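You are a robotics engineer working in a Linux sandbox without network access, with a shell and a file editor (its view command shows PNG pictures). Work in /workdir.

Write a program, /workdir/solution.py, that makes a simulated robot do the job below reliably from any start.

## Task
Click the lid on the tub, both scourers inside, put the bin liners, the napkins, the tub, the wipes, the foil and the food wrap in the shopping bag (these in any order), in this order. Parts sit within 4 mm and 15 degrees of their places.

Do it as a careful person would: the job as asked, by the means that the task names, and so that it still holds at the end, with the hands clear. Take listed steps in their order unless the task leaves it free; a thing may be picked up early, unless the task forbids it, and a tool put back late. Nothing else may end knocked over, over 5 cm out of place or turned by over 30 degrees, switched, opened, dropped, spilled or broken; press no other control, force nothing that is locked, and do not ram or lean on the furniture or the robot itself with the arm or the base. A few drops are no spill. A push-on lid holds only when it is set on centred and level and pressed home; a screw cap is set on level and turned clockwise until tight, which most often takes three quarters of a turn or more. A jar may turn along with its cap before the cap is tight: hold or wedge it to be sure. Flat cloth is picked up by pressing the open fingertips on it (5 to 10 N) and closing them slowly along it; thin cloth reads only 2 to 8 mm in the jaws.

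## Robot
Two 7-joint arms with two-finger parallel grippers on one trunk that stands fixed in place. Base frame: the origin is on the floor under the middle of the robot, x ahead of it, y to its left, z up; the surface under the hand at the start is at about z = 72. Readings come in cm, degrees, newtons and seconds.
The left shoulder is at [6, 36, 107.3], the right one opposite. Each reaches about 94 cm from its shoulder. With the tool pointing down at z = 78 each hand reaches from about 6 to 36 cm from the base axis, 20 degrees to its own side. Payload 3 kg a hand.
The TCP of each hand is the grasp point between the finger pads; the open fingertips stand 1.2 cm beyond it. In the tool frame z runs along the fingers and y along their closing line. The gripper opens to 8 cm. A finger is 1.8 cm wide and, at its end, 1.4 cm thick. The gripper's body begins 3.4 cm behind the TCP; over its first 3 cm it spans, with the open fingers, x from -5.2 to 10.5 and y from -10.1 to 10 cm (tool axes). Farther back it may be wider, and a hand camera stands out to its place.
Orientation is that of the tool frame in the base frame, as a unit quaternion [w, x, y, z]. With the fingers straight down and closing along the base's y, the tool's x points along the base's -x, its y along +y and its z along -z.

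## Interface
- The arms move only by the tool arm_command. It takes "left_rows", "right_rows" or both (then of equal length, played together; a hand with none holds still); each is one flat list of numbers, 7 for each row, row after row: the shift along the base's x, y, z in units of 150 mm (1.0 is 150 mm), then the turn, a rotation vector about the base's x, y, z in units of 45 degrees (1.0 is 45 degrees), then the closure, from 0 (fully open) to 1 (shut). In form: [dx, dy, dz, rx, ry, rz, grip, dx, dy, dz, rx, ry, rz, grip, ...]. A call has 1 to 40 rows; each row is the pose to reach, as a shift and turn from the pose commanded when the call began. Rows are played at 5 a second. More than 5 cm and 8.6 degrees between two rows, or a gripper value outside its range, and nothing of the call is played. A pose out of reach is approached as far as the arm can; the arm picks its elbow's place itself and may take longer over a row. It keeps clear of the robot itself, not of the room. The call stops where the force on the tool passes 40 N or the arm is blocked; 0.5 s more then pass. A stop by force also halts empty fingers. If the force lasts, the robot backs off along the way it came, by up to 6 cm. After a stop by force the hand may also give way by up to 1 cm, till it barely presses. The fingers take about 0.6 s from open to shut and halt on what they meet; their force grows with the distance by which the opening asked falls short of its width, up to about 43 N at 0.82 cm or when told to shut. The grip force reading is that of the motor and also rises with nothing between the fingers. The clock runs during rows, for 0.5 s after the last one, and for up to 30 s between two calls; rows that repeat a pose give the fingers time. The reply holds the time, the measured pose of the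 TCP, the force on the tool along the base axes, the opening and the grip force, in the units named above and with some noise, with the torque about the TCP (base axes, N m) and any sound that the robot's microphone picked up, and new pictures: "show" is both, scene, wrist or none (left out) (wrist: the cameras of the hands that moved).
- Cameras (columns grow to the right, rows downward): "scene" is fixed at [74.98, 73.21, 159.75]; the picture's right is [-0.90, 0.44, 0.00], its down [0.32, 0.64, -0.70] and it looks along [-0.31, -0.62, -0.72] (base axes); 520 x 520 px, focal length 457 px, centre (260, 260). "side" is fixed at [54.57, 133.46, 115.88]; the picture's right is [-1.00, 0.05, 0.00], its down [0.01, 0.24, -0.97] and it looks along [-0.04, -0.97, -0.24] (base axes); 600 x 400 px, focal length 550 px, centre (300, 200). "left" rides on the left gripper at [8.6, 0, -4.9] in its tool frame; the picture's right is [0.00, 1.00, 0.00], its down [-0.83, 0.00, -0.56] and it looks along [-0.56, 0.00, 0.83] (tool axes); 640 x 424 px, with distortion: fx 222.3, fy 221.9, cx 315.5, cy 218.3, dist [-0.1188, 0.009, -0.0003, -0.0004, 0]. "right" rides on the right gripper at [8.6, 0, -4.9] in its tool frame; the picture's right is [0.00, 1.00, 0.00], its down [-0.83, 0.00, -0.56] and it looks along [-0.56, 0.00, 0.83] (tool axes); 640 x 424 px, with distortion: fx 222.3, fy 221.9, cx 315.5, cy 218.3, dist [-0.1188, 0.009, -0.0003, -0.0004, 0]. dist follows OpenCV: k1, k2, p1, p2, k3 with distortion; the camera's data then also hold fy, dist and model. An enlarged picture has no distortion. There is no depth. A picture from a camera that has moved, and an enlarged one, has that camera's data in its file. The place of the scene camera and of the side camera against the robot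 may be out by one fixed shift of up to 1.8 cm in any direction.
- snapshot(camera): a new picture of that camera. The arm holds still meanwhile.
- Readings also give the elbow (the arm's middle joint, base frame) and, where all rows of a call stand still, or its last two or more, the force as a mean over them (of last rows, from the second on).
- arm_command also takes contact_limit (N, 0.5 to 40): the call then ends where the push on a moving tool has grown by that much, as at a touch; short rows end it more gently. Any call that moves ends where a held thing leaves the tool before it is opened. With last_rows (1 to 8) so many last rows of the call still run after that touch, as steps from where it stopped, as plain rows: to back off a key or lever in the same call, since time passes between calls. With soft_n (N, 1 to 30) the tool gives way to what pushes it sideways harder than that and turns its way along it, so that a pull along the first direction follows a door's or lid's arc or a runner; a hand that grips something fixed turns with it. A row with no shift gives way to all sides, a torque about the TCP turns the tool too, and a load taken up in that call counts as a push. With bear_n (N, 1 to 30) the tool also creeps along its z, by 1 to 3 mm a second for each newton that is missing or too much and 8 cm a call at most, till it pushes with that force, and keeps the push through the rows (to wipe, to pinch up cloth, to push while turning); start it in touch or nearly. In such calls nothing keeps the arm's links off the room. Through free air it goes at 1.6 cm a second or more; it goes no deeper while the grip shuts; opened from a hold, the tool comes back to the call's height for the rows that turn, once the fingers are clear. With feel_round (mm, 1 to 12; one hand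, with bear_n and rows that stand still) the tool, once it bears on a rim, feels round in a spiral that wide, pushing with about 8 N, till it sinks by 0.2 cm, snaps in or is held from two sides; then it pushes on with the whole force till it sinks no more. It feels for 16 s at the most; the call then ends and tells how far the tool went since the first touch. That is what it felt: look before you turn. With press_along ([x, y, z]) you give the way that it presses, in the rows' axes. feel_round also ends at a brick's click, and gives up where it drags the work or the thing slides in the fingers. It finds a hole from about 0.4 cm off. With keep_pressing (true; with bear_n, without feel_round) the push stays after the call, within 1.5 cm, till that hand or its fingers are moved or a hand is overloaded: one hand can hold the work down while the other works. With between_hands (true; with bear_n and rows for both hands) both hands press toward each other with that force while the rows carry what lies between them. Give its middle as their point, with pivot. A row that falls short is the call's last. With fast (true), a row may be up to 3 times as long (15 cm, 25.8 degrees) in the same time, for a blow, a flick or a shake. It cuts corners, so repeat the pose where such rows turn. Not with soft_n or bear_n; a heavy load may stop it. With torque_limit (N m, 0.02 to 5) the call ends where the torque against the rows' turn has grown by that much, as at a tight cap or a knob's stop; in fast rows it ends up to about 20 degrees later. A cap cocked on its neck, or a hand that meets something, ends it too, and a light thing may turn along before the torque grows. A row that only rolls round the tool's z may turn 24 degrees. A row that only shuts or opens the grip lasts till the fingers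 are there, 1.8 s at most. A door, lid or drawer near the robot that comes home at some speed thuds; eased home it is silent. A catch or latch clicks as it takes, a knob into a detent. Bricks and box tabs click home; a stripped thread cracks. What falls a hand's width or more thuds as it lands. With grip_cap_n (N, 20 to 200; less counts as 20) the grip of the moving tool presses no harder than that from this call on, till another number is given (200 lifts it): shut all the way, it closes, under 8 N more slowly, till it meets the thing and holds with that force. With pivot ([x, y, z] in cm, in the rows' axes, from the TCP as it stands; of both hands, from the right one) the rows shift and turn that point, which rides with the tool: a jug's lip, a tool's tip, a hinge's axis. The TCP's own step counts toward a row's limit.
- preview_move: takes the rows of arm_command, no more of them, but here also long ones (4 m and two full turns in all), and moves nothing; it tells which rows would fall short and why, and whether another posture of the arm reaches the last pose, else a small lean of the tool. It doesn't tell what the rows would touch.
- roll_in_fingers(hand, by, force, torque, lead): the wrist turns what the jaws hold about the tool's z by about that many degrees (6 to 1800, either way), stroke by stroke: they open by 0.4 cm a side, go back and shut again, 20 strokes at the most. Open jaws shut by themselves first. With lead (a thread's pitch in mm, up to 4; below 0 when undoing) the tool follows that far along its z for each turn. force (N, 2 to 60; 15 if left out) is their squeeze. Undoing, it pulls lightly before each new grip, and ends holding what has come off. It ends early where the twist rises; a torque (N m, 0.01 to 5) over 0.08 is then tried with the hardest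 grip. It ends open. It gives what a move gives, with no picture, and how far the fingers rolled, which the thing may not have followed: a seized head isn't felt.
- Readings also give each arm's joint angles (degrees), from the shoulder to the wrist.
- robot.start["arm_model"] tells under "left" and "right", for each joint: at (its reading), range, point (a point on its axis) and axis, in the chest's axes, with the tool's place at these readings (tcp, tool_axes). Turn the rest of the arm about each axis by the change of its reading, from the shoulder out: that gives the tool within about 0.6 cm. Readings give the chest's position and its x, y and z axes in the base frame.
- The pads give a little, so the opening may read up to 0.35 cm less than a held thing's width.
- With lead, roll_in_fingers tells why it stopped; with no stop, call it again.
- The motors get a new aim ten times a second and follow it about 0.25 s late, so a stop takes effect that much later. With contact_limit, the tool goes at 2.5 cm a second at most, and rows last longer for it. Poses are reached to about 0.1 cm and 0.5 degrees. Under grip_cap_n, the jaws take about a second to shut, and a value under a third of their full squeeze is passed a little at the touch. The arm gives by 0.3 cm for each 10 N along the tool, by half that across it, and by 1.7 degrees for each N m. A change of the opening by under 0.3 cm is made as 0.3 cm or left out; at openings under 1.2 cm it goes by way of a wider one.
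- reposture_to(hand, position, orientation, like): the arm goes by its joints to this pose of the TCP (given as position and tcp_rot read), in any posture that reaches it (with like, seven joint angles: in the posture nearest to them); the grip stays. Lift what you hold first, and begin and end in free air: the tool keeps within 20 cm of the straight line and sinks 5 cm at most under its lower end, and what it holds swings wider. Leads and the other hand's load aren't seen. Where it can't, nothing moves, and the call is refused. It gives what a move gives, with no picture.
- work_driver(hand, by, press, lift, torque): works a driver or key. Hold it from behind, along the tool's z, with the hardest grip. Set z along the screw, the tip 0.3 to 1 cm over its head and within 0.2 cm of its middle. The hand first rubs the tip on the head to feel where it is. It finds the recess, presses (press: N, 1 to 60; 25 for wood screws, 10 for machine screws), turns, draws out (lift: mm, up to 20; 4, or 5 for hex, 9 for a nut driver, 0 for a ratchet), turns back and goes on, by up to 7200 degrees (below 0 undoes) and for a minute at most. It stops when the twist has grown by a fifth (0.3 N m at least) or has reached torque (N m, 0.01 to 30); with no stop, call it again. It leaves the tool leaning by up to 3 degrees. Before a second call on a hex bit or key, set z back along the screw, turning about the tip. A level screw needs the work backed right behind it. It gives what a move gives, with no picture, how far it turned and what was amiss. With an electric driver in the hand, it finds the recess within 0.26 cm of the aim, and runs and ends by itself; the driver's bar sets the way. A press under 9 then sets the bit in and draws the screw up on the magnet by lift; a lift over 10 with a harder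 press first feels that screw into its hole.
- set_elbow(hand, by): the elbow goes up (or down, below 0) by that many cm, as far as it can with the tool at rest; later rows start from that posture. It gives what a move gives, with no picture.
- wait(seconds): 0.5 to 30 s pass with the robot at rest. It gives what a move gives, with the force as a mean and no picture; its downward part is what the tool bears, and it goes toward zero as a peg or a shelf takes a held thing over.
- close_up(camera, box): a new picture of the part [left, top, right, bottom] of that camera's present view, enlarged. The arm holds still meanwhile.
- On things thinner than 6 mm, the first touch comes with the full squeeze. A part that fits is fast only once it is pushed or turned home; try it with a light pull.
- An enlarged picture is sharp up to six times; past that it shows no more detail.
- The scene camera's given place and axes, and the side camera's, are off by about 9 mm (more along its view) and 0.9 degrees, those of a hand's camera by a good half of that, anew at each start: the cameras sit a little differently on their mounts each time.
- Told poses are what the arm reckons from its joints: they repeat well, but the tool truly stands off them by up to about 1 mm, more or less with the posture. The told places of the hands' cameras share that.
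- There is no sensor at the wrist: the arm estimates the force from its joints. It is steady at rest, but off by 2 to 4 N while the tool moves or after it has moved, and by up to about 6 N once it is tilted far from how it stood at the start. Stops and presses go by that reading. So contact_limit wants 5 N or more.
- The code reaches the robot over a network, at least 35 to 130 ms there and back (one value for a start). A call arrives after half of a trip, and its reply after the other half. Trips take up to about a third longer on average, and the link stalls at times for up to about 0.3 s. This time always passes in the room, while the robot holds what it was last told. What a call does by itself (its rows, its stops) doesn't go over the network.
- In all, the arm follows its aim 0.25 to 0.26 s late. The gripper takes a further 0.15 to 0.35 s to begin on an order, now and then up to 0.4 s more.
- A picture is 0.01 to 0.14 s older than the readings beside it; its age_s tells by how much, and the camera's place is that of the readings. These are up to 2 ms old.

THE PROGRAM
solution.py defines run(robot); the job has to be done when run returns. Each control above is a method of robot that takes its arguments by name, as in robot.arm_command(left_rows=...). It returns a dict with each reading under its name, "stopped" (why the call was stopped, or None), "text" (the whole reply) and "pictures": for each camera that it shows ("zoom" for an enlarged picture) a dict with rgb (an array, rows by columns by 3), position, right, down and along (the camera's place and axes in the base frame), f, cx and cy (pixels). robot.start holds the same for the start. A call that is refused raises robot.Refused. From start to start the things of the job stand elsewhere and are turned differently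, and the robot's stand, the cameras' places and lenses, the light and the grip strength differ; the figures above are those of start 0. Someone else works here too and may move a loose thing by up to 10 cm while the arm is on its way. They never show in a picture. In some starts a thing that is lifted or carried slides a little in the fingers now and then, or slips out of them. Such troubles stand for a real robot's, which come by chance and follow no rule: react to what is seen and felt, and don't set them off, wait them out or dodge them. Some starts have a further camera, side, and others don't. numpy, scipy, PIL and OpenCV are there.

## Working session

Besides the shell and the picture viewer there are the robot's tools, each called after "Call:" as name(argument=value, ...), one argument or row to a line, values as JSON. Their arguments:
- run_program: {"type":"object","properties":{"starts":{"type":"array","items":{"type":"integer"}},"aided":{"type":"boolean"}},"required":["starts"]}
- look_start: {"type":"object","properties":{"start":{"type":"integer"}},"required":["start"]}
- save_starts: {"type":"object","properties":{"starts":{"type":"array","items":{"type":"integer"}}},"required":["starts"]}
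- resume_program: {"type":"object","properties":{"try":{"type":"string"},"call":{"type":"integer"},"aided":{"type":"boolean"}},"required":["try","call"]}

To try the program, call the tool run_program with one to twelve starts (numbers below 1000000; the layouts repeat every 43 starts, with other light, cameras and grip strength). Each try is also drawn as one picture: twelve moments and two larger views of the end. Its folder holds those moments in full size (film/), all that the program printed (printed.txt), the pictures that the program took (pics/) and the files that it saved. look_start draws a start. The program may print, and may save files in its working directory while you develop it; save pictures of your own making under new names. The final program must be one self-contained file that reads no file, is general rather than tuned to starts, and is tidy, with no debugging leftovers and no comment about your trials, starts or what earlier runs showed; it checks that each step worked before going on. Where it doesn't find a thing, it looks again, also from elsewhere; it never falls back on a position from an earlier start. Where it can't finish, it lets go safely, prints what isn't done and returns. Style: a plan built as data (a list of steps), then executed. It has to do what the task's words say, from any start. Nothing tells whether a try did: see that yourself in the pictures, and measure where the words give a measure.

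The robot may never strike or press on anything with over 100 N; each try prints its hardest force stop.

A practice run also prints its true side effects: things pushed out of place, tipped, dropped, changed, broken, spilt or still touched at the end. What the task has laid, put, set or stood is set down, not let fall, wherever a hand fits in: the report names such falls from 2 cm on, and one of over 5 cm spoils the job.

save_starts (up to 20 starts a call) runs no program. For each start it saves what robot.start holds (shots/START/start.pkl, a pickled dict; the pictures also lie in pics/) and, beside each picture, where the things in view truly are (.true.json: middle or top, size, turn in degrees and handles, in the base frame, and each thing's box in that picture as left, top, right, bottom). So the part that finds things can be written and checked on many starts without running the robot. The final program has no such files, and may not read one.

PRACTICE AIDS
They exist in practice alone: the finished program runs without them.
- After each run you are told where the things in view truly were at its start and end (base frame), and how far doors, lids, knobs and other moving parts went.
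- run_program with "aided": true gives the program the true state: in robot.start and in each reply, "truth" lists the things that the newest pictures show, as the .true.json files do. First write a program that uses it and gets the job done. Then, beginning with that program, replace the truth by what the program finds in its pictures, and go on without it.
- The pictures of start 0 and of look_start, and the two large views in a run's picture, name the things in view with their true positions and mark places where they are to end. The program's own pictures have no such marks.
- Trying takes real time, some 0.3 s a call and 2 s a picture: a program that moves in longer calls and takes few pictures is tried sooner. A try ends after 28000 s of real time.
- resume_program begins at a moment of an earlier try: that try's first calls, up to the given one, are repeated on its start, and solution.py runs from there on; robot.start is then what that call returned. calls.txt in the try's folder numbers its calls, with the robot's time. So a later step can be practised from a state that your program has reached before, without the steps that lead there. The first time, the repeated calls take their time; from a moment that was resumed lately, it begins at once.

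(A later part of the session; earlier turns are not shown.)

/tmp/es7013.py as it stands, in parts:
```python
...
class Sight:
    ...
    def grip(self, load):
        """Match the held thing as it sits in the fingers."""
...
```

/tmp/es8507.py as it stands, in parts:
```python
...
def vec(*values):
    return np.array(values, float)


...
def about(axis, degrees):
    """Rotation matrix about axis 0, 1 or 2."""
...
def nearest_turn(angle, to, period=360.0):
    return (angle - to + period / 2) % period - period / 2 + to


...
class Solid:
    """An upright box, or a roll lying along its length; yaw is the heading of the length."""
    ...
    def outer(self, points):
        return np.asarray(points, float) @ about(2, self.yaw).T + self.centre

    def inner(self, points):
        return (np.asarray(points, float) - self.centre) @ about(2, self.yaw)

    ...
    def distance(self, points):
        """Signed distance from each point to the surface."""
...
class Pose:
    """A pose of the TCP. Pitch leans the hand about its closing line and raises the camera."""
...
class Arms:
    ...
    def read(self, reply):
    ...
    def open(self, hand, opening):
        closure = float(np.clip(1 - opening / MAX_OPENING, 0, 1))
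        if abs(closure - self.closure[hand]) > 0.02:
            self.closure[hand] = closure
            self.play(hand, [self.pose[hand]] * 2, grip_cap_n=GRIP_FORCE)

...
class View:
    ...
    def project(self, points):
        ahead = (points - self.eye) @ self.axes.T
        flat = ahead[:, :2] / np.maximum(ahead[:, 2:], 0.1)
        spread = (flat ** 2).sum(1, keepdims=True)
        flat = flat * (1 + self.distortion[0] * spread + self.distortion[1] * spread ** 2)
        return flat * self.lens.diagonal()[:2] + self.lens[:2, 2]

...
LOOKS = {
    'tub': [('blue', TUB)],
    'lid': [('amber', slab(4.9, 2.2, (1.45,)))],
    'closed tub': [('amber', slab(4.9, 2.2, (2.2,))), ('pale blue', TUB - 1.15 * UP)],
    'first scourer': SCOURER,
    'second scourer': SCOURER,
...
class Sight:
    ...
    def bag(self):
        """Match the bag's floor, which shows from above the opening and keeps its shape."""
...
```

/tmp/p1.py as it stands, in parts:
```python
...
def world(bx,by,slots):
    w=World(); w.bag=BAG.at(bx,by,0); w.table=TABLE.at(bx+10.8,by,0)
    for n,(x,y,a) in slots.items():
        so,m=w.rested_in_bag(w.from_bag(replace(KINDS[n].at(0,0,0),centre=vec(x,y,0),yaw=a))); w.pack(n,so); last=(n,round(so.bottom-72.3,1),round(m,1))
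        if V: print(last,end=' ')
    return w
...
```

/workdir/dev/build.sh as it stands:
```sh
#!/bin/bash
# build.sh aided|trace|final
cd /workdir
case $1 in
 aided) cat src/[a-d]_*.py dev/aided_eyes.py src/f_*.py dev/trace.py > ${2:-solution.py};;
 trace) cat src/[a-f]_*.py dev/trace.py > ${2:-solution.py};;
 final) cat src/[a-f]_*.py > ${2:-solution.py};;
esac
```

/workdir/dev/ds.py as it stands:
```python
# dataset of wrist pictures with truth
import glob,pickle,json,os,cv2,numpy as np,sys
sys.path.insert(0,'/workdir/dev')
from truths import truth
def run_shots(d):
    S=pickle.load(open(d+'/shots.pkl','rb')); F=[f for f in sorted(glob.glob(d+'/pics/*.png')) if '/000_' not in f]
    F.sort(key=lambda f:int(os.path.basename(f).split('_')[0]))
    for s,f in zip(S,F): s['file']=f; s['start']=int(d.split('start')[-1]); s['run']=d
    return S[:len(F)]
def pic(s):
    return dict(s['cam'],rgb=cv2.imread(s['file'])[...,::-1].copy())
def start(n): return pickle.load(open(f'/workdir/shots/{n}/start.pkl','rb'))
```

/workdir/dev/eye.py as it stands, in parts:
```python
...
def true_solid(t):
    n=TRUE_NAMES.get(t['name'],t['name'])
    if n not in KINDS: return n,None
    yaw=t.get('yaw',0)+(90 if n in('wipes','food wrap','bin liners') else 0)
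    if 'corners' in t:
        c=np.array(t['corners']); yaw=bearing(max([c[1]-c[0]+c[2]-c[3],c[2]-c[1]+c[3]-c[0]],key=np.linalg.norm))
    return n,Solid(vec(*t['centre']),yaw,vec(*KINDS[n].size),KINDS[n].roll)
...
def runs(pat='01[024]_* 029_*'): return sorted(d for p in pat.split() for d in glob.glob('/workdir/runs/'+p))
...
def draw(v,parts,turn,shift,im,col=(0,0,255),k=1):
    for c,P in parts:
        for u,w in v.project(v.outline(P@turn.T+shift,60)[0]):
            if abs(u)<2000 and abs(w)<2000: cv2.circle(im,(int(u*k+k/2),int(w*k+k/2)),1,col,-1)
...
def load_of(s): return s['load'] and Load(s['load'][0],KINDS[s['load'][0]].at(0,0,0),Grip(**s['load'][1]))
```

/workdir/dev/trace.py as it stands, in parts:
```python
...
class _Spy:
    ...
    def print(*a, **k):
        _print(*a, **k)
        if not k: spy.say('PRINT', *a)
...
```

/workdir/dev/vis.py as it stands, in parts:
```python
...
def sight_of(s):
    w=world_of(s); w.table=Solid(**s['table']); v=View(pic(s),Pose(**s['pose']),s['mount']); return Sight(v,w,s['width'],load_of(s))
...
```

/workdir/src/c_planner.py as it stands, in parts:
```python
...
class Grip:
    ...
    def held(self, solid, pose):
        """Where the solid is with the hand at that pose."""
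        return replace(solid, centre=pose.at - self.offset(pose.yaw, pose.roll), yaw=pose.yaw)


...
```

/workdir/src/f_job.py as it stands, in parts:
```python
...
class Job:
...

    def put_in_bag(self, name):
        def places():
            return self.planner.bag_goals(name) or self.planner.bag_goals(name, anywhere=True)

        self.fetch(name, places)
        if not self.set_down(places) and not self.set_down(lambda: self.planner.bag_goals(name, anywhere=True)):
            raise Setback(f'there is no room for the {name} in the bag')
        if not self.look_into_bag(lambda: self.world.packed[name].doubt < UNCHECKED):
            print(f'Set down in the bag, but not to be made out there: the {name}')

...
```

View /tmp/a.png

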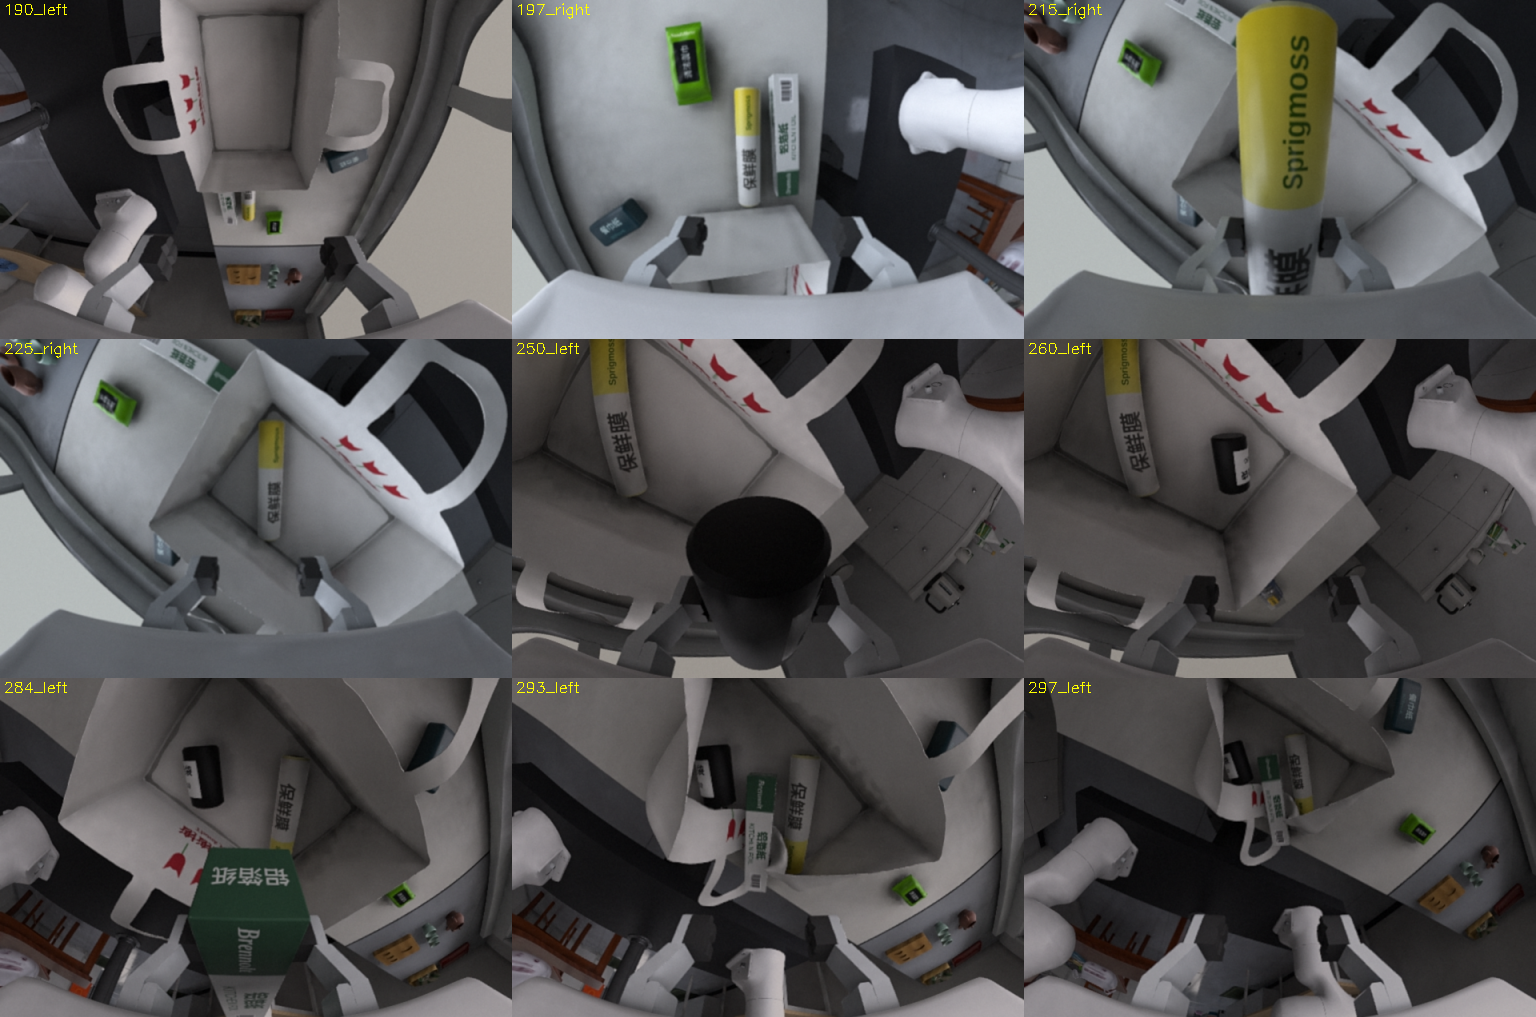

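View /tmp/b.png

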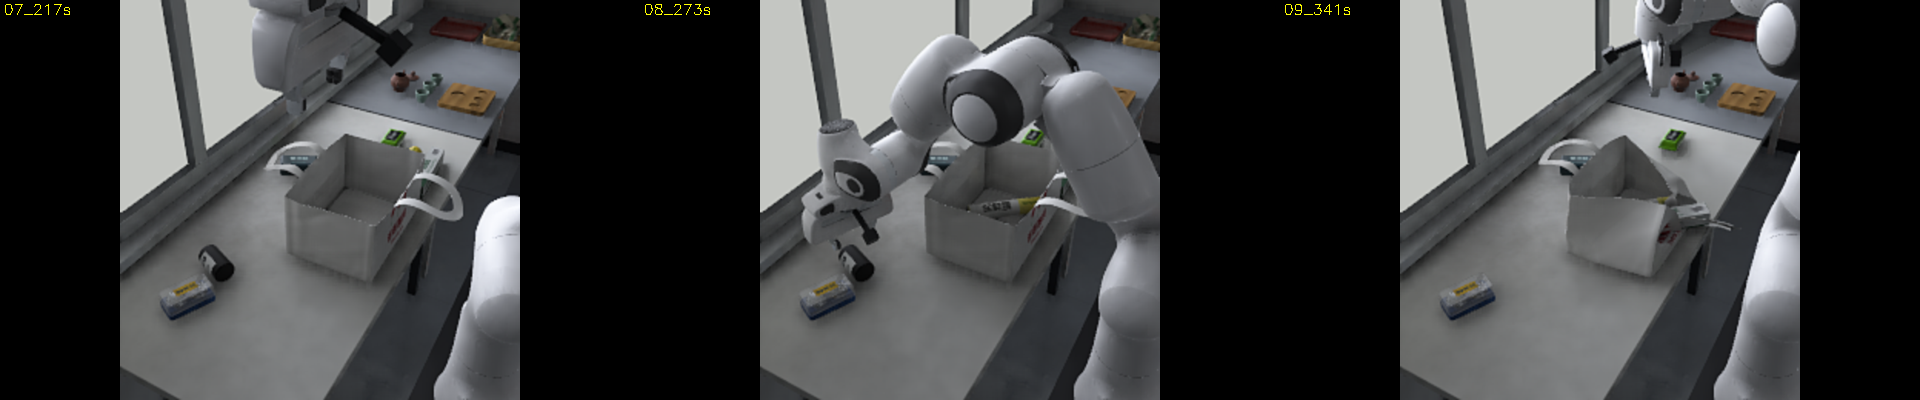

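```bash
cd /workdir; cat dev/eye.py; cat dev/trace.py; cat /tmp/h1.py
```

```text
import sys,os,pickle,importlib.util,numpy as np,time
sys.path.insert(0,'/workdir/dev')
os.system(f'/workdir/dev/build.sh final /tmp/es{os.getpid()}.py')
sp=importlib.util.spec_from_file_location('es',f'/tmp/es{os.getpid()}.py'); M=importlib.util.module_from_spec(sp); sys.modules['es']=M; sp.loader.exec_module(M)
from es import *
from ds import *
cv2.setNumThreads(1)
np.set_printoptions(precision=2,suppress=True,linewidth=200)
TRUE_NAMES={'tub lid':'lid','steel scourer':'first scourer'}
def true_solid(t):
    n=TRUE_NAMES.get(t['name'],t['name'])
    if n not in KINDS: return n,None
    yaw=t.get('yaw',0)+(90 if n in('wipes','food wrap','bin liners') else 0)
    if 'corners' in t:
        c=np.array(t['corners']); yaw=bearing(max([c[1]-c[0]+c[2]-c[3],c[2]-c[1]+c[3]-c[0]],key=np.linalg.norm))
    return n,Solid(vec(*t['centre']),yaw,vec(*KINDS[n].size),KINDS[n].roll)
def start_pose(s,h):
    w,x,y,z=s[h+'_tcp_rot']; turn=Rotation.from_quat([x,y,z,w])*Rotation.from_matrix(FINGERS_DOWN.T); yaw,roll,pitch=turn.as_euler('ZXY',degrees=True)
    return Pose(vec(*s[h+'_position']),yaw,pitch,roll)
NOMOUNT=np.zeros(4)
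def runs(pat='01[024]_* 029_*'): return sorted(d for p in pat.split() for d in glob.glob('/workdir/runs/'+p))
AX=vec(-.56,0,.83)
def calib(v,q,g=(0,0,0,0),sp=(.8,.8,.8,1.2),rounds=5):
    x,y0,y1,z0,z1=q
    parts=[('dark',np.array([(x,s*(4+y),z) for y in(y0,y1) for z in(z0,z1)])) for s in(1,-1)]
    def place(a):
        R=Rotation.from_rotvec(a[3]*AX,degrees=True).as_matrix().T
        return v.pose.axes@R, v.pose.at+v.pose.axes@(CAMERA_AT-R@(CAMERA_AT+a[:3]))
    return match(v,parts,place,g,sp,lambda p:True,rounds)
def mount_of(a): return a
def draw(v,parts,turn,shift,im,col=(0,0,255),k=1):
    for c,P in parts:
        for u,w in v.project(v.outline(P@turn.T+shift,60)[0]):
            if abs(u)<2000 and abs(w)<2000: cv2.circle(im,(int(u*k+k/2),int(w*k+k/2)),1,col,-1)
def world_of(s):
    w=World(); w.bag=Solid(**s['bag']); w.table=TABLE.at(w.bag.centre[0]+10.8,w.bag.centre[1],0)
    w.loose={n:Solid(**x) for n,x in s['loose'].items()}; w.seated=dict(s['seated'])
    for n,x in s['packed'].items(): w.pack(n,Solid(**x))
    w.covered='closed tub' in(*w.loose,*w.packed,s['load'] and s['load'][0]); return w
def load_of(s): return s['load'] and Load(s['load'][0],KINDS[s['load'][0]].at(0,0,0),Grip(**s['load'][1]))


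# ---- development only: log of calls, pictures and beliefs
import pickle as _pickle, time as _time
class _Spy:
    def __init__(s, robot):
        s._r = robot; s.start = robot.start; s.Refused = robot.Refused; s.n = 0; s.shots = []; s.log = open('log.txt', 'w'); s.t = 0; s.job = None
    def __getattr__(s, name):
        f = getattr(s._r, name)
        def call(**k):
            s.n += 1
            try: r = f(**k)
            except s.Refused as e:
                s.say('REFUSED', name, e); raise
            s.t = r.get('time', s.t)
            if name == 'arm_command':
                h = 'left' if 'left_rows' in k else 'right'
                extra = [x[:160] for x in r['text'].split('\n') if not x.startswith(('left_', 'right_', 'time', 'chest', 'truth', 'stops so', 'left joints', 'right joints')) and 'joints allow' not in x]
                s.say(h[0], len(k[h + '_rows']) // 7, r[h + '_position'], 'F', r[h + '_contact_force'], 'w', r[h + '_grip_width'], 'ff', r[h + '_finger_force'], {a: b for a, b in k.items() if 'rows' not in a and 'cap' not in a} or '', *extra)
            elif name == 'preview_move':
                if 'fall short' in r['text']: s.say('preview', r['text'][:300].replace('\n', ' | '))
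            elif name in ('snapshot', 'close_up'):
                j = s.job; h = k['camera']
                s.shots.append(dict(n=s.n, t=s.t, hand=h, truth=r.get('truth'), step=s.step, pose=dict(vars(j.arms.pose[h])), width=j.arms.width(h),
                    load=j.load and (j.load.name, dict(vars(j.load.grip))), seated=dict(j.world.seated), packed={n: dict(vars(j.world.from_bag(x))) for n, x in j.world.packed.items()},
                    loose={n: dict(vars(x)) for n, x in j.world.loose.items()}, bag=j.world.bag and dict(vars(j.world.bag)), cam={a: b for a, b in list(r['pictures'].values())[0].items() if a != 'rgb'}))
            return r
        return call
    def say(s, *a):
        print(f'#{s.n} t={s.t}', *a, file=s.log, flush=True)
_run, _attempt, _print, _observe = run, Job.attempt, print, Eyes.observe
def _attempt2(self, action, *arguments):
    spy = self.arms.robot; spy.job = self; spy.step = action.__name__ + ' ' + str(list(arguments)); spy.say('=====', spy.step)
    return _attempt(self, action, *arguments)
Job.attempt = _attempt2
def _observe2(self, hand, load=None, picture=None):
    w = self.world; state = lambda: {**w.loose, **{'@' + n: x for n, x in w.packed.items()}, 'bag': w.bag, 'table': w.table}
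    before = state(); t = _time.process_time(); r = _observe(self, hand, load, picture); spy = self.robot; out = []
    truth = (spy.shots[-1]['truth'] if not picture else None) or []
    for n, x in state().items():
        if x is before.get(n) or (x and before.get(n) and np.linalg.norm(x.centre - before[n].centre) < .05 and x.doubt == before[n].doubt): continue
        if n[0] == '@': x = w.from_bag(x)
        key = {'lid': 'tub lid', 'closed tub': 'tub', 'first scourer': 'steel scourer', 'second scourer': 'steel scourer', 'bag': 'shopping bag'}.get(n.strip('@'), n.strip('@'))
        e = min([np.linalg.norm((x.centre - q['centre'] + ([.7, 0, 0] if n == 'bag' else 0))[:2]) for q in truth if q['name'] == key], default=None)
        out.append(f"{n[:8]} " + ('LOST' if x.doubt == LOST else f"({x.centre[0]:.1f},{x.centre[1]:.1f},{x.yaw:.0f}) d{x.doubt:.2f}" + ('' if e is None else f" e{e:.2f}" + '!!' * bool(e > .5 + x.doubt))))
    spy.say(f'seen {_time.process_time() - t:.1f}s', '; '.join(out), dict(w.seated) if not w.covered and w.seated else '', 'handle_out' * bool(w.handle_out) if 'fold' in spy.step else '')
    if not picture:
        spy.shots[-1].update(mount=np.median(self.mountings[hand] or [np.zeros(4)], axis=0), table=w.table and dict(vars(w.table)), covered=w.covered); _pickle.dump(spy.shots, open('shots.pkl', 'wb'))
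    return r
Eyes.observe = _observe2
def _wrap(cls, name, fmt):
    f = getattr(cls, name)
    def g(self, *a, **k):
        t = _time.process_time(); r = f(self, *a, **k); self.arms.robot.say(name, f'{_time.process_time() - t:.1f}s', fmt(a, r)); return r
    setattr(cls, name, g)
def _p(p): return f'{p.at.round(1)} y{p.yaw:.0f} p{p.pitch:.0f} r{p.roll:.0f}'
def _w(w): return w and f'{w.hand} c{w.cost:.1f} {_p(w.end)} o{w.opening:.1f} {w.grip and round(w.grip.along, 2)} step{(w.hover.at - w.end.at)[:2].round(1)}'
_wrap(Planner, 'transfer', lambda a, r: f'{a[0]} {_w(r)}')
_wrap(Planner, 'placement', lambda a, r: f'{a[0]} {_w(r)}')
_wrap(Planner, 'shove', lambda a, r: f'{a[0]} {r and _w(r[0])} {r and r[1].round(1)}')
_wrap(Planner, 'free_spots', lambda a, r: f'{a[0]} {a[2]} {len(r)}')
_wrap(Planner, 'handle_arc', lambda a, r: r and f'{r[0]} {_p(r[1][1])} {_p(r[1][-2])}')
_wrap(Planner, 'viewpoint', lambda a, r: r and f'{r[0]} {_p(r[1])}')
def run(robot):
    global print
    spy = _Spy(robot)
    def print(*a, **k):
        _print(*a, **k)
        if not k: spy.say('PRINT', *a)
    _run(spy)
    _print('end', spy.t)
NOVIS=1
exec(open('/workdir/dev/vis.py').read())
L=[]
for a in sys.argv[1:]:
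    d,k=a.split(':'); s=shot(d,k); S=sight_of(s); v=S.view; f=S.bag(); S.world.bag=f.solid or S.world.bag; m=S.handle()
    print(a,'bag',round(f.merit,2),f.solid and f.solid.doubt,'handle',round(m.score,2),m.seen, m.solid.centre-S.world.bag.centre)
    im=(np.clip(v.rgb*.6,0,1)**.8*255).astype(np.uint8)[...,::-1].copy()
    draw(v,HANDLE_LOOK,about(2,m.solid.yaw),m.solid.centre,im); cv2.putText(im,f'{a} {m.score:.2f}',(130,24),0,.6,(0,255,255),2)
    L.append(im[:330,110:530])
while len(L)%4: L.append(L[0]*0)
cv2.imwrite('/tmp/a.png',np.vstack([np.hstack(L[i:i+4]) for i in range(0,len(L),4)]))
```

```bash
cd /workdir; for r in runs/045_start*; do echo $r $(grep -a "handle_out" $r/log.txt | grep -a seen | head -1 | cut -c1-90) ; grep -a "placement.*\(foil\|food wrap\)" $r/log.txt | awk 'NR%2==0' | cut -c1-130; done
```

```text
runs/045_start10 #152 t=191.9 seen 0.4s bin line (61.6,77.3,40) d0.42 e0.39; bag (41.6,36.0,-1) d0.30 e0.79
#174 t=221.7 placement 0.0s food wrap left c1.0 [41.9 29.2 75. ] y38 p15 r-10 o4.9 0.0 step[-0.1  2.1]
#236 t=297.0 placement 0.0s foil left c0.7 [41.7 36.8 75.6] y-139 p0 r0 o4.9 0.0 step[-0.  -0.2]
runs/045_start15 #124 t=166.5 seen 0.9s bag (61.9,-4.1,-0) d0.30 e0.89!! handle_out
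#146 t=192.4 placement 0.0s food wrap right c1.0 [ 62.3 -10.9  75. ] y39 p15 r-10 o4.9 0.0 step[-0.1  2.1]
#211 t=284.7 placement 0.0s foil right c2.0 [61.1 -3.3 75.6] y42 p0 r0 o4.9 0.0 step[ 0.2 -0.2]
runs/045_start16 #133 t=186.8 seen 1.1s foil (36.7,-70.1,103) d0.31 e0.13; bag (46.9,-29.2,-0) d0.30 e0.94!
#155 t=212.9 placement 0.0s food wrap right c1.0 [ 47.3 -36.   75. ] y39 p15 r-10 o4.9 0.0 step[-0.1  2.1]
#229 t=327.4 placement 0.0s foil right c0.4 [ 46.9 -28.4  75.6] y42 p0 r0 o4.9 0.0 step[0. 0.]
runs/045_start18
runs/045_start19 #155 t=194.8 seen 0.7s wipes (62.9,-39.5,91) d0.35 e0.16; napkins (79.8,-18.2,34) d0.49 e0
#179 t=229.8 placement 0.0s food wrap right c1.0 [57.  -5.6 75. ] y39 p15 r-10 o4.9 0.0 step[-0.1  2.1]
#244 t=314.9 placement 0.0s foil right c0.7 [56.6  2.  75.6] y42 p0 r0 o4.9 0.0 step[0. 0.]
runs/045_start20 #143 t=197.5 seen 1.0s bag (41.6,-3.9,0) d0.30 e0.62 handle_out
#167 t=234.8 placement 0.0s food wrap right c1.0 [ 42.1 -10.7  75. ] y39 p15 r-10 o4.9 0.0 step[-0.2  2.1]
#232 t=331.8 placement 0.0s foil right c1.1 [41.6 -3.1 75.6] y42 p0 r0 o4.9 0.0 step[ 0.  -0.1]
runs/045_start21 #161 t=206.7 seen 0.8s bag (46.3,0.9,1) d0.30 e0.55 handle_out
#185 t=239.8 placement 0.0s food wrap right c1.0 [46.8 -5.9 75. ] y40 p15 r-10 o4.9 0.0 step[-0.2  2.1]
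#248 t=325.3 placement 0.0s foil left c3.5 [45.5  1.7 75.6] y-137 p0 r0 o4.9 0.0 step[ 0.2 -0.2]
runs/045_start22 #124 t=163.0 seen 1.0s wipes (66.6,-41.0,95) d0.47 e0.48; bag (41.7,-3.8,0) d0.30 e0.72 h
#148 t=194.5 placement 0.0s food wrap right c1.0 [ 42.2 -10.6  75. ] y39 p15 r-10 o4.9 0.0 step[-0.2  2.1]
#211 t=281.6 placement 0.0s foil left c1.0 [40.8 -3.8 75.6] y-138 p-15 r0 o4.9 1.2 step[ 0.  -0.1]
runs/045_start23 #142 t=183.7 seen 1.0s wipes (61.0,-52.8,83) d0.40 e0.04; bin line (68.5,1.2,80) d0.28 e0.
#166 t=219.1 placement 0.0s food wrap right c1.0 [ 47.3 -15.5  75. ] y39 p15 r-10 o4.9 0.0 step[-0.2  2.1]
#231 t=312.6 placement 0.0s foil right c0.3 [46.8 -7.9 75.6] y42 p0 r0 o4.9 0.0 step[0. 0.]
runs/045_start9 #164 t=221.5 seen 0.8s napkins (88.7,-13.8,87) d0.50 e0.54; bag (61.4,6.0,-0) d0.30 e0.43
#188 t=255.6 placement 0.0s food wrap right c1.0 [61.8 -0.8 75. ] y39 p15 r-10 o4.9 0.0 step[-0.1  2.1]
#269 t=379.4 placement 0.0s foil right c0.5 [59.2  4.8 75.6] y42 p15 r0 o4.9 -3.0 step[-0.  -0.2]
```

```bash
cd /workdir; cat > /tmp/r1.py <<'E'
NOVIS=1
exec(open('/workdir/dev/vis.py').read())
L=[]
def rect(s,z=90,k=7):
    S=sight_of(s); v=S.view; bag=S.world.bag
    xs,ys=np.meshgrid(np.arange(-17,17,1/k),np.arange(20,-20,-1/k))
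    P=bag.outer(np.stack([xs,ys,0*xs+z-bag.centre[2]],-1).reshape(-1,3)); uv=v.project(P).reshape(*xs.shape,2).astype(np.float32)
    im=(np.clip(v.rgb*.6,0,1)**.8*255).astype(np.uint8)[...,::-1].copy(); o=cv2.remap(im,uv,None,cv2.INTER_CUBIC)
    for x in range(-11,12,2):
        for y in (-16,16): cv2.circle(o,(int((x+17)*k),int((20-y)*k)),1,(0,255,0),-1)
    for y in range(-16,17,2):
        for x in (-11,11): cv2.circle(o,(int((x+17)*k),int((20-y)*k)),1,(0,255,0),-1)
    e=bag.inner(v.eye); cv2.circle(o,(int((e[0]+17)*k),int((20-e[1])*k)),3,(0,0,255),-1)
    return o
for d in sys.argv[1:]:
    ss=run_shots('/workdir/runs/'+d.replace('_','_start'))
    a=[s for s in ss if 'fold' in s['step']][-1]
    b=[s for s in ss if s['step'].startswith('put_in_bag') and not s['load'] and s['packed'] and Solid(**s['bag']).distance(np.array(s['cam']['position'])*[1,1,0]+[0,0,80])<3]
    for s in [a]+b[:2]:
        o=rect(s); cv2.putText(o,f"{d}:{s['n']}",(3,14),0,.5,(0,255,255),1); L.append(o)
while len(L)%6: L.append(L[0]*0)
cv2.imwrite('/tmp/a.png',np.vstack([np.hstack(L[i:i+6]) for i in range(0,len(L),6)]))
E
export OMP_NUM_THREADS=1; python3 /tmp/r1.py 045_21 045_23 045_9 045_10 045_15 045_16 045_19 045_22
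```

```text
(no output)
```

View /tmp/a.png

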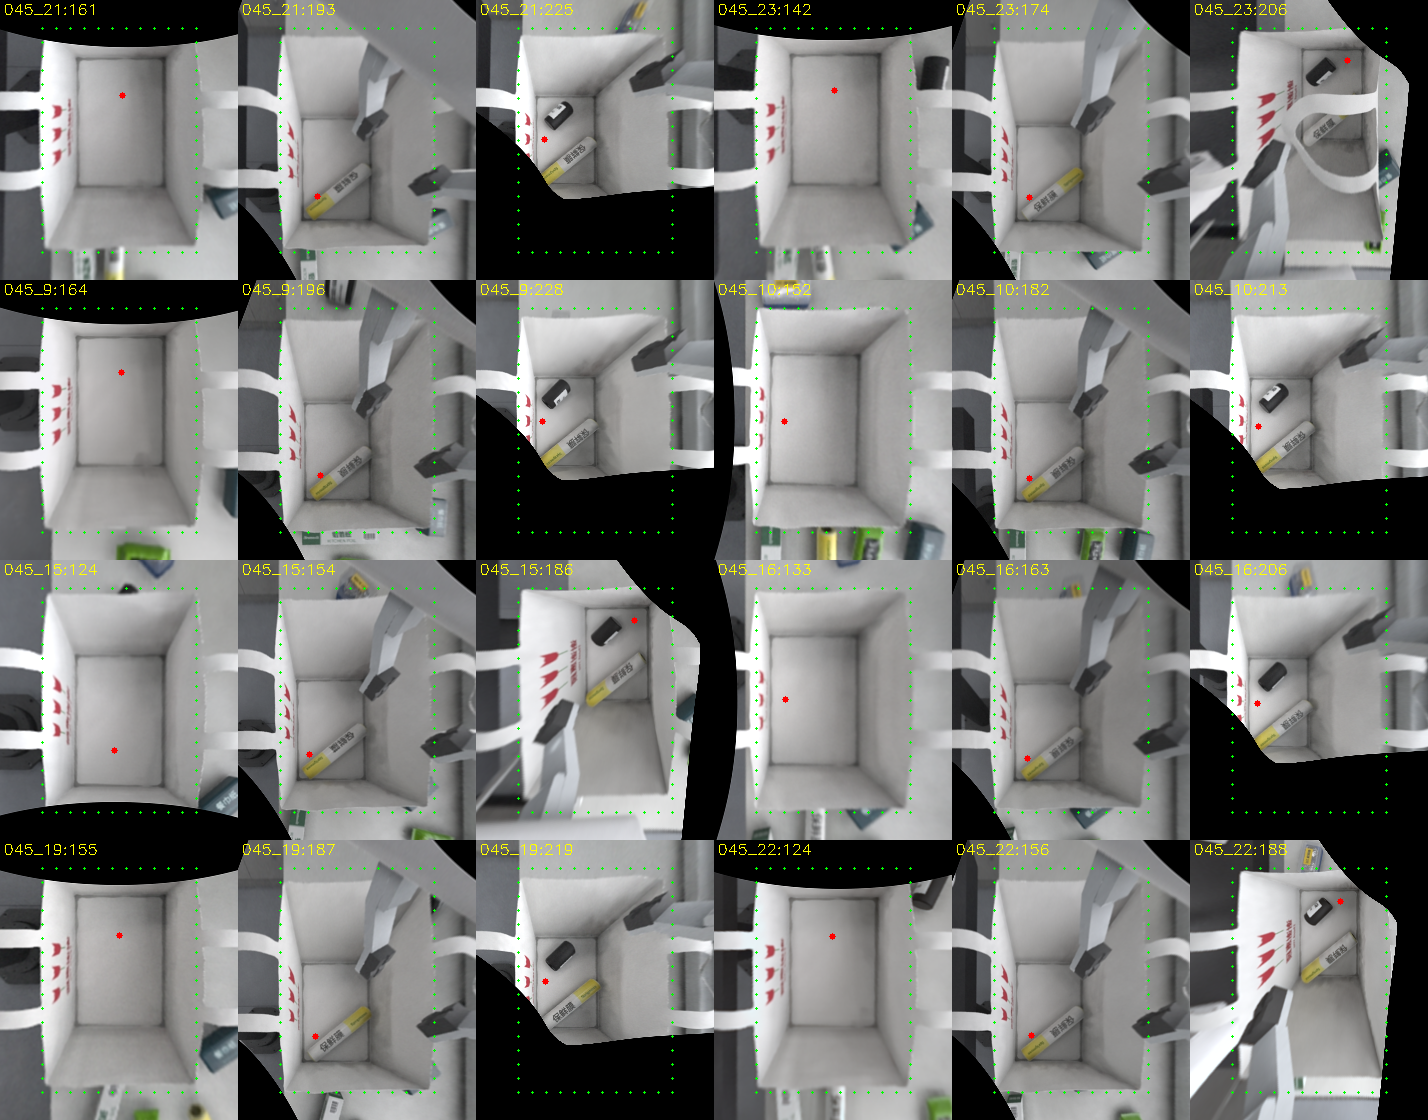

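```bash
cd /workdir; cat > /tmp/s1.py <<'E'
NOVIS=1
exec(open('/workdir/dev/vis.py').read())
for d in runs(sys.argv[1]):
    try: ss=run_shots(d)
    except Exception as e: continue
    for s in ss:
        if not s['load'] or not s['truth']: continue
        l=load_of(s); p=Pose(**s['pose']); b=l.grip.held(l.solid,p)
        key={'lid':'tub lid','closed tub':'tub','first scourer':'steel scourer','second scourer':'steel scourer'}.get(l.name,l.name)
        T=[t for t in s['truth'] if t['name']==key]
        if not T: print(d[-12:],s['n'],l.name,'no truth'); continue
        t=min(T,key=lambda t:np.linalg.norm(t['centre']-b.centre)); off=(vec(*t['centre'])-b.centre)@about(2,p.yaw)
        so=true_solid(t)[1]; dy=nearest_turn(so.yaw-p.yaw,0,180)
        if l.name=='closed tub': off[2]+=0
        if np.linalg.norm(off[:2])>0.35 or abs(off[2])>.35 and l.name!='closed tub' or abs(dy)>4 and 'scou' not in l.name and 'liners' not in l.name: print(d[-12:],s['n'],l.name,off,round(dy),{k:v for k,v in t.items() if k not in('name','centre','box','corners')})
E
export OMP_NUM_THREADS=1; python3 /tmp/s1.py '04[0-5]_*'
```

```text
s/040_start0 260 closed tub [ 0.42 -0.01  0.39] -1 {'size': [10.8, 5.8, 2.1], 'yaw': 156.0, 'tilt': 15, 'foot_top_z': [93.3, 98.1]}
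s/040_start0 327 wipes [-0.03 -0.17 -0.43] 3 {'top_z': 99.1}
s/040_start8 249 closed tub [0.44 0.01 0.32] 0 {'size': [10.8, 5.8, 2.1], 'yaw': -23.0, 'tilt': 15, 'foot_top_z': [93.2, 98.0]}
s/041_start1 250 closed tub [ 0.4  -0.    0.33] 0 {'size': [10.8, 5.8, 2.1], 'yaw': 157.0, 'tilt': 15, 'foot_top_z': [93.1, 98.0]}
s/041_start1 317 wipes [ 0.07  0.2  -0.4 ] 1 {'top_z': 98.9}
s/041_start2 185 bin liners [-0.36  0.19 -0.  ] -2 {'size': [5.2, 5.2, 8.5], 'yaw': -2.0, 'tilt': 87, 'foot_top_z': [78.0, 85.6]}
s/041_start2 271 closed tub [ 0.41 -0.07  0.2 ] 1 {'size': [10.8, 5.8, 2.1], 'yaw': -22.0, 'tilt': 15, 'foot_top_z': [93.1, 97.9]}
s/041_start3 282 closed tub [ 0.44 -0.03  0.28] 0 {'size': [10.8, 5.8, 2.1], 'yaw': -22.0, 'tilt': 15, 'foot_top_z': [93.1, 97.9]}
s/041_start4 246 closed tub [0.41 0.03 0.23] 0 {'size': [10.8, 5.8, 2.1], 'yaw': 158.0, 'tilt': 15, 'foot_top_z': [93.0, 97.8]}
s/041_start6 281 closed tub [ 0.4  -0.01  0.32] 0 {'size': [10.8, 5.8, 2.1], 'yaw': 158.0, 'tilt': 15, 'foot_top_z': [93.1, 97.9]}
/042_start10 268 closed tub [ 0.41 -0.07  0.24] -1 {'size': [10.8, 5.8, 2.1], 'yaw': 163.0, 'tilt': 15, 'foot_top_z': [93.1, 98.0]}
/042_start11 261 closed tub [0.37 0.01 0.29] 0 {'size': [10.8, 5.8, 2.1], 'yaw': -24.0, 'tilt': 15, 'foot_top_z': [93.1, 98.0]}
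/042_start11 360 wipes [-0.02  0.55 -0.2 ] 23 {'top_z': 99.0}
/042_start12 342 wipes [ 0.12  0.08 -0.38] 3 {'top_z': 99.2}
/042_start13 287 closed tub [ 0.44 -0.    0.36] 1 {'size': [10.8, 5.8, 2.1], 'yaw': 158.0, 'tilt': 15, 'foot_top_z': [93.1, 98.0]}
/042_start14 238 food wrap [-0.09 -0.03 -0.43] -1 {'size': [4.2, 21.0, 4.2], 'yaw': 129.0, 'tilt': 10, 'foot_top_z': [94.5, 99.5]}
/042_start14 336 closed tub [0.45 0.08 0.4 ] 0 {'size': [10.8, 5.8, 2.1], 'yaw': -23.0, 'tilt': 15, 'foot_top_z': [93.2, 98.0]}
/042_start15 28 first scourer [ 0.02  0.07 -0.53] 56 {'size': [4.2, 4.2, 3.4], 'yaw': 9.0, 'tilt': 0, 'foot_top_z': [79.6, 83.0]}
/042_start16 259 closed tub [ 0.35 -0.09  0.36] 0 {'size': [10.8, 5.8, 2.1], 'yaw': -24.0, 'tilt': 16, 'foot_top_z': [93.0, 97.9]}
/042_start17 42 tub [-1.27 -0.06  0.01] 1 {'size': [10.8, 5.8, 2.1], 'yaw': -59.0, 'tilt': 1, 'foot_top_z': [96.1, 98.3]}
/042_start17 45 tub [-1.17 -0.08  0.01] 0 {'size': [10.8, 5.8, 2.1], 'yaw': -60.0, 'tilt': 1, 'foot_top_z': [79.1, 81.3]}
/042_start17 286 closed tub [0.34 0.12 0.19] 0 {'size': [10.8, 5.8, 2.1], 'yaw': -22.0, 'tilt': 15, 'foot_top_z': [93.0, 97.8]}
s/042_start7 319 closed tub [ 0.43 -0.02  0.34] -1 {'size': [10.8, 5.8, 2.1], 'yaw': 156.0, 'tilt': 15, 'foot_top_z': [93.1, 98.0]}
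s/042_start9 91 lid [-0.16  0.02 -0.06] -17 {'size': [10.8, 5.8, 2.9], 'yaw': 68.0, 'tilt': 0, 'foot_top_z': [95.5, 98.4]}
s/042_start9 94 lid [-0.17 -0.02 -0.08] -16 {'size': [10.8, 5.8, 2.9], 'yaw': 68.0, 'tilt': 0, 'foot_top_z': [81.3, 84.2]}
s/042_start9 546 closed tub [ 0.52 -0.05  0.19] 1 {'size': [10.8, 5.8, 2.1], 'yaw': -22.0, 'tilt': 15, 'foot_top_z': [93.0, 97.8]}
s/042_start9 579 napkins [ 0.63 -0.87 -0.14] 22 {'top_z': 83.4}
/045_start10 266 wipes [-0.1  -0.17 -0.45] 2 {'top_z': 99.0}
/045_start10 330 closed tub [0.44 0.   0.25] 0 {'size': [10.8, 5.8, 2.1], 'yaw': 44.0, 'tilt': 15, 'foot_top_z': [93.1, 97.9]}
/045_start15 177 bin liners [-0.08 -0.18 -0.49] 1 {'size': [5.2, 5.2, 8.5], 'yaw': -45.0, 'tilt': 89, 'foot_top_z': [93.3, 100.4]}
/045_start15 242 wipes [-0.02 -0.12 -0.64] 1 {'top_z': 99.2}
/045_start19 275 wipes [-0.03 -0.06 -0.39] 0 {'top_z': 99.0}
/045_start20 166 food wrap [ 0.65 -0.03 -0.08] -1 {'size': [4.2, 21.0, 4.2], 'yaw': -52.0, 'tilt': 4, 'foot_top_z': [94.9, 99.7]}
/045_start20 325 closed tub [ 0.54 -0.04  0.27] 0 {'size': [10.8, 5.8, 2.1], 'yaw': 45.0, 'tilt': 15, 'foot_top_z': [93.1, 97.9]}
/045_start21 36 tub [ 0.5   0.12 -0.03] 4 {'size': [10.8, 5.8, 2.1], 'yaw': 64.0, 'tilt': 0, 'foot_top_z': [79.2, 81.3]}
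/045_start21 247 foil [ 7.42 -0.18 -0.22] -2 {'size': [21.5, 4.2, 4.2], 'yaw': -139.0, 'tilt': 2, 'foot_top_z': [94.1, 98.9]}
/045_start22 334 closed tub [-0.36  0.07  0.27] 0 {'size': [10.8, 5.8, 2.1], 'yaw': -135.0, 'tilt': 15, 'foot_top_z': [93.1, 97.9]}
s/045_start9 91 lid [ 0.01  0.09 -0.03] -14 {'size': [10.8, 5.8, 2.9], 'yaw': 166.0, 'tilt': 1, 'foot_top_z': [79.1, 82.1]}
s/045_start9 349 napkins [ 0.53 -0.95 -0.42] 21 {'top_z': 83.5}
s/045_start9 419 closed tub [0.37 0.01 0.26] -1 {'size': [10.8, 5.8, 2.1], 'yaw': -136.0, 'tilt': 14, 'foot_top_z': [93.2, 97.9]}
```

```bash
cd /workdir; cat > /tmp/s2.py <<'E'
NOVIS=1
exec(open('/workdir/dev/vis.py').read())
L=[]
for a in sys.argv[1:]:
    d,name=a.split(':')
    ss=[s for s in run_shots('/workdir/runs/'+d.replace('_','_start')) if s['load'] and s['load'][0].startswith(name)]
    s=ss[-1]; S=sight_of(s); v=S.view; l=load_of(s); p=v.pose
    b=l.grip.held(l.solid,p)
    im=(np.clip(v.rgb*.6,0,1)**.8*255).astype(np.uint8)[...,::-1].copy()
    R=about(2,p.yaw)@about(0,p.roll)
    draw(v,LOOKS[l.name],R,b.centre,im)
    if l.name in('foil','food wrap'): draw(v,LOOKS[l.name][:1],R@about(2,180),b.centre,im,(0,255,0))
    cv2.putText(im,f"{a}:{s['n']} p{p.pitch:.0f} r{p.roll:.0f}",(100,24),0,.7,(0,255,255),2); L.append(cv2.resize(im[:,90:550],None,fx=.7,fy=.7,interpolation=cv2.INTER_AREA))
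while len(L)%5: L.append(L[0]*0)
cv2.imwrite('/tmp/a.png',np.vstack([np.hstack(L[i:i+5]) for i in range(0,len(L),5)]))
E
export OMP_NUM_THREADS=1; python3 /tmp/s2.py 045_21:foil 045_16:foil 045_19:foil 045_9:foil 045_22:foil 045_21:food 045_20:food 045_19:food 042_14:food 045_10:food 045_21:lid 045_10:lid 042_17:tub 045_21:sec 045_10:first 045_21:bin 045_21:wip 045_21:nap 045_21:closed 045_22:closed
```

```text
(no output)
```

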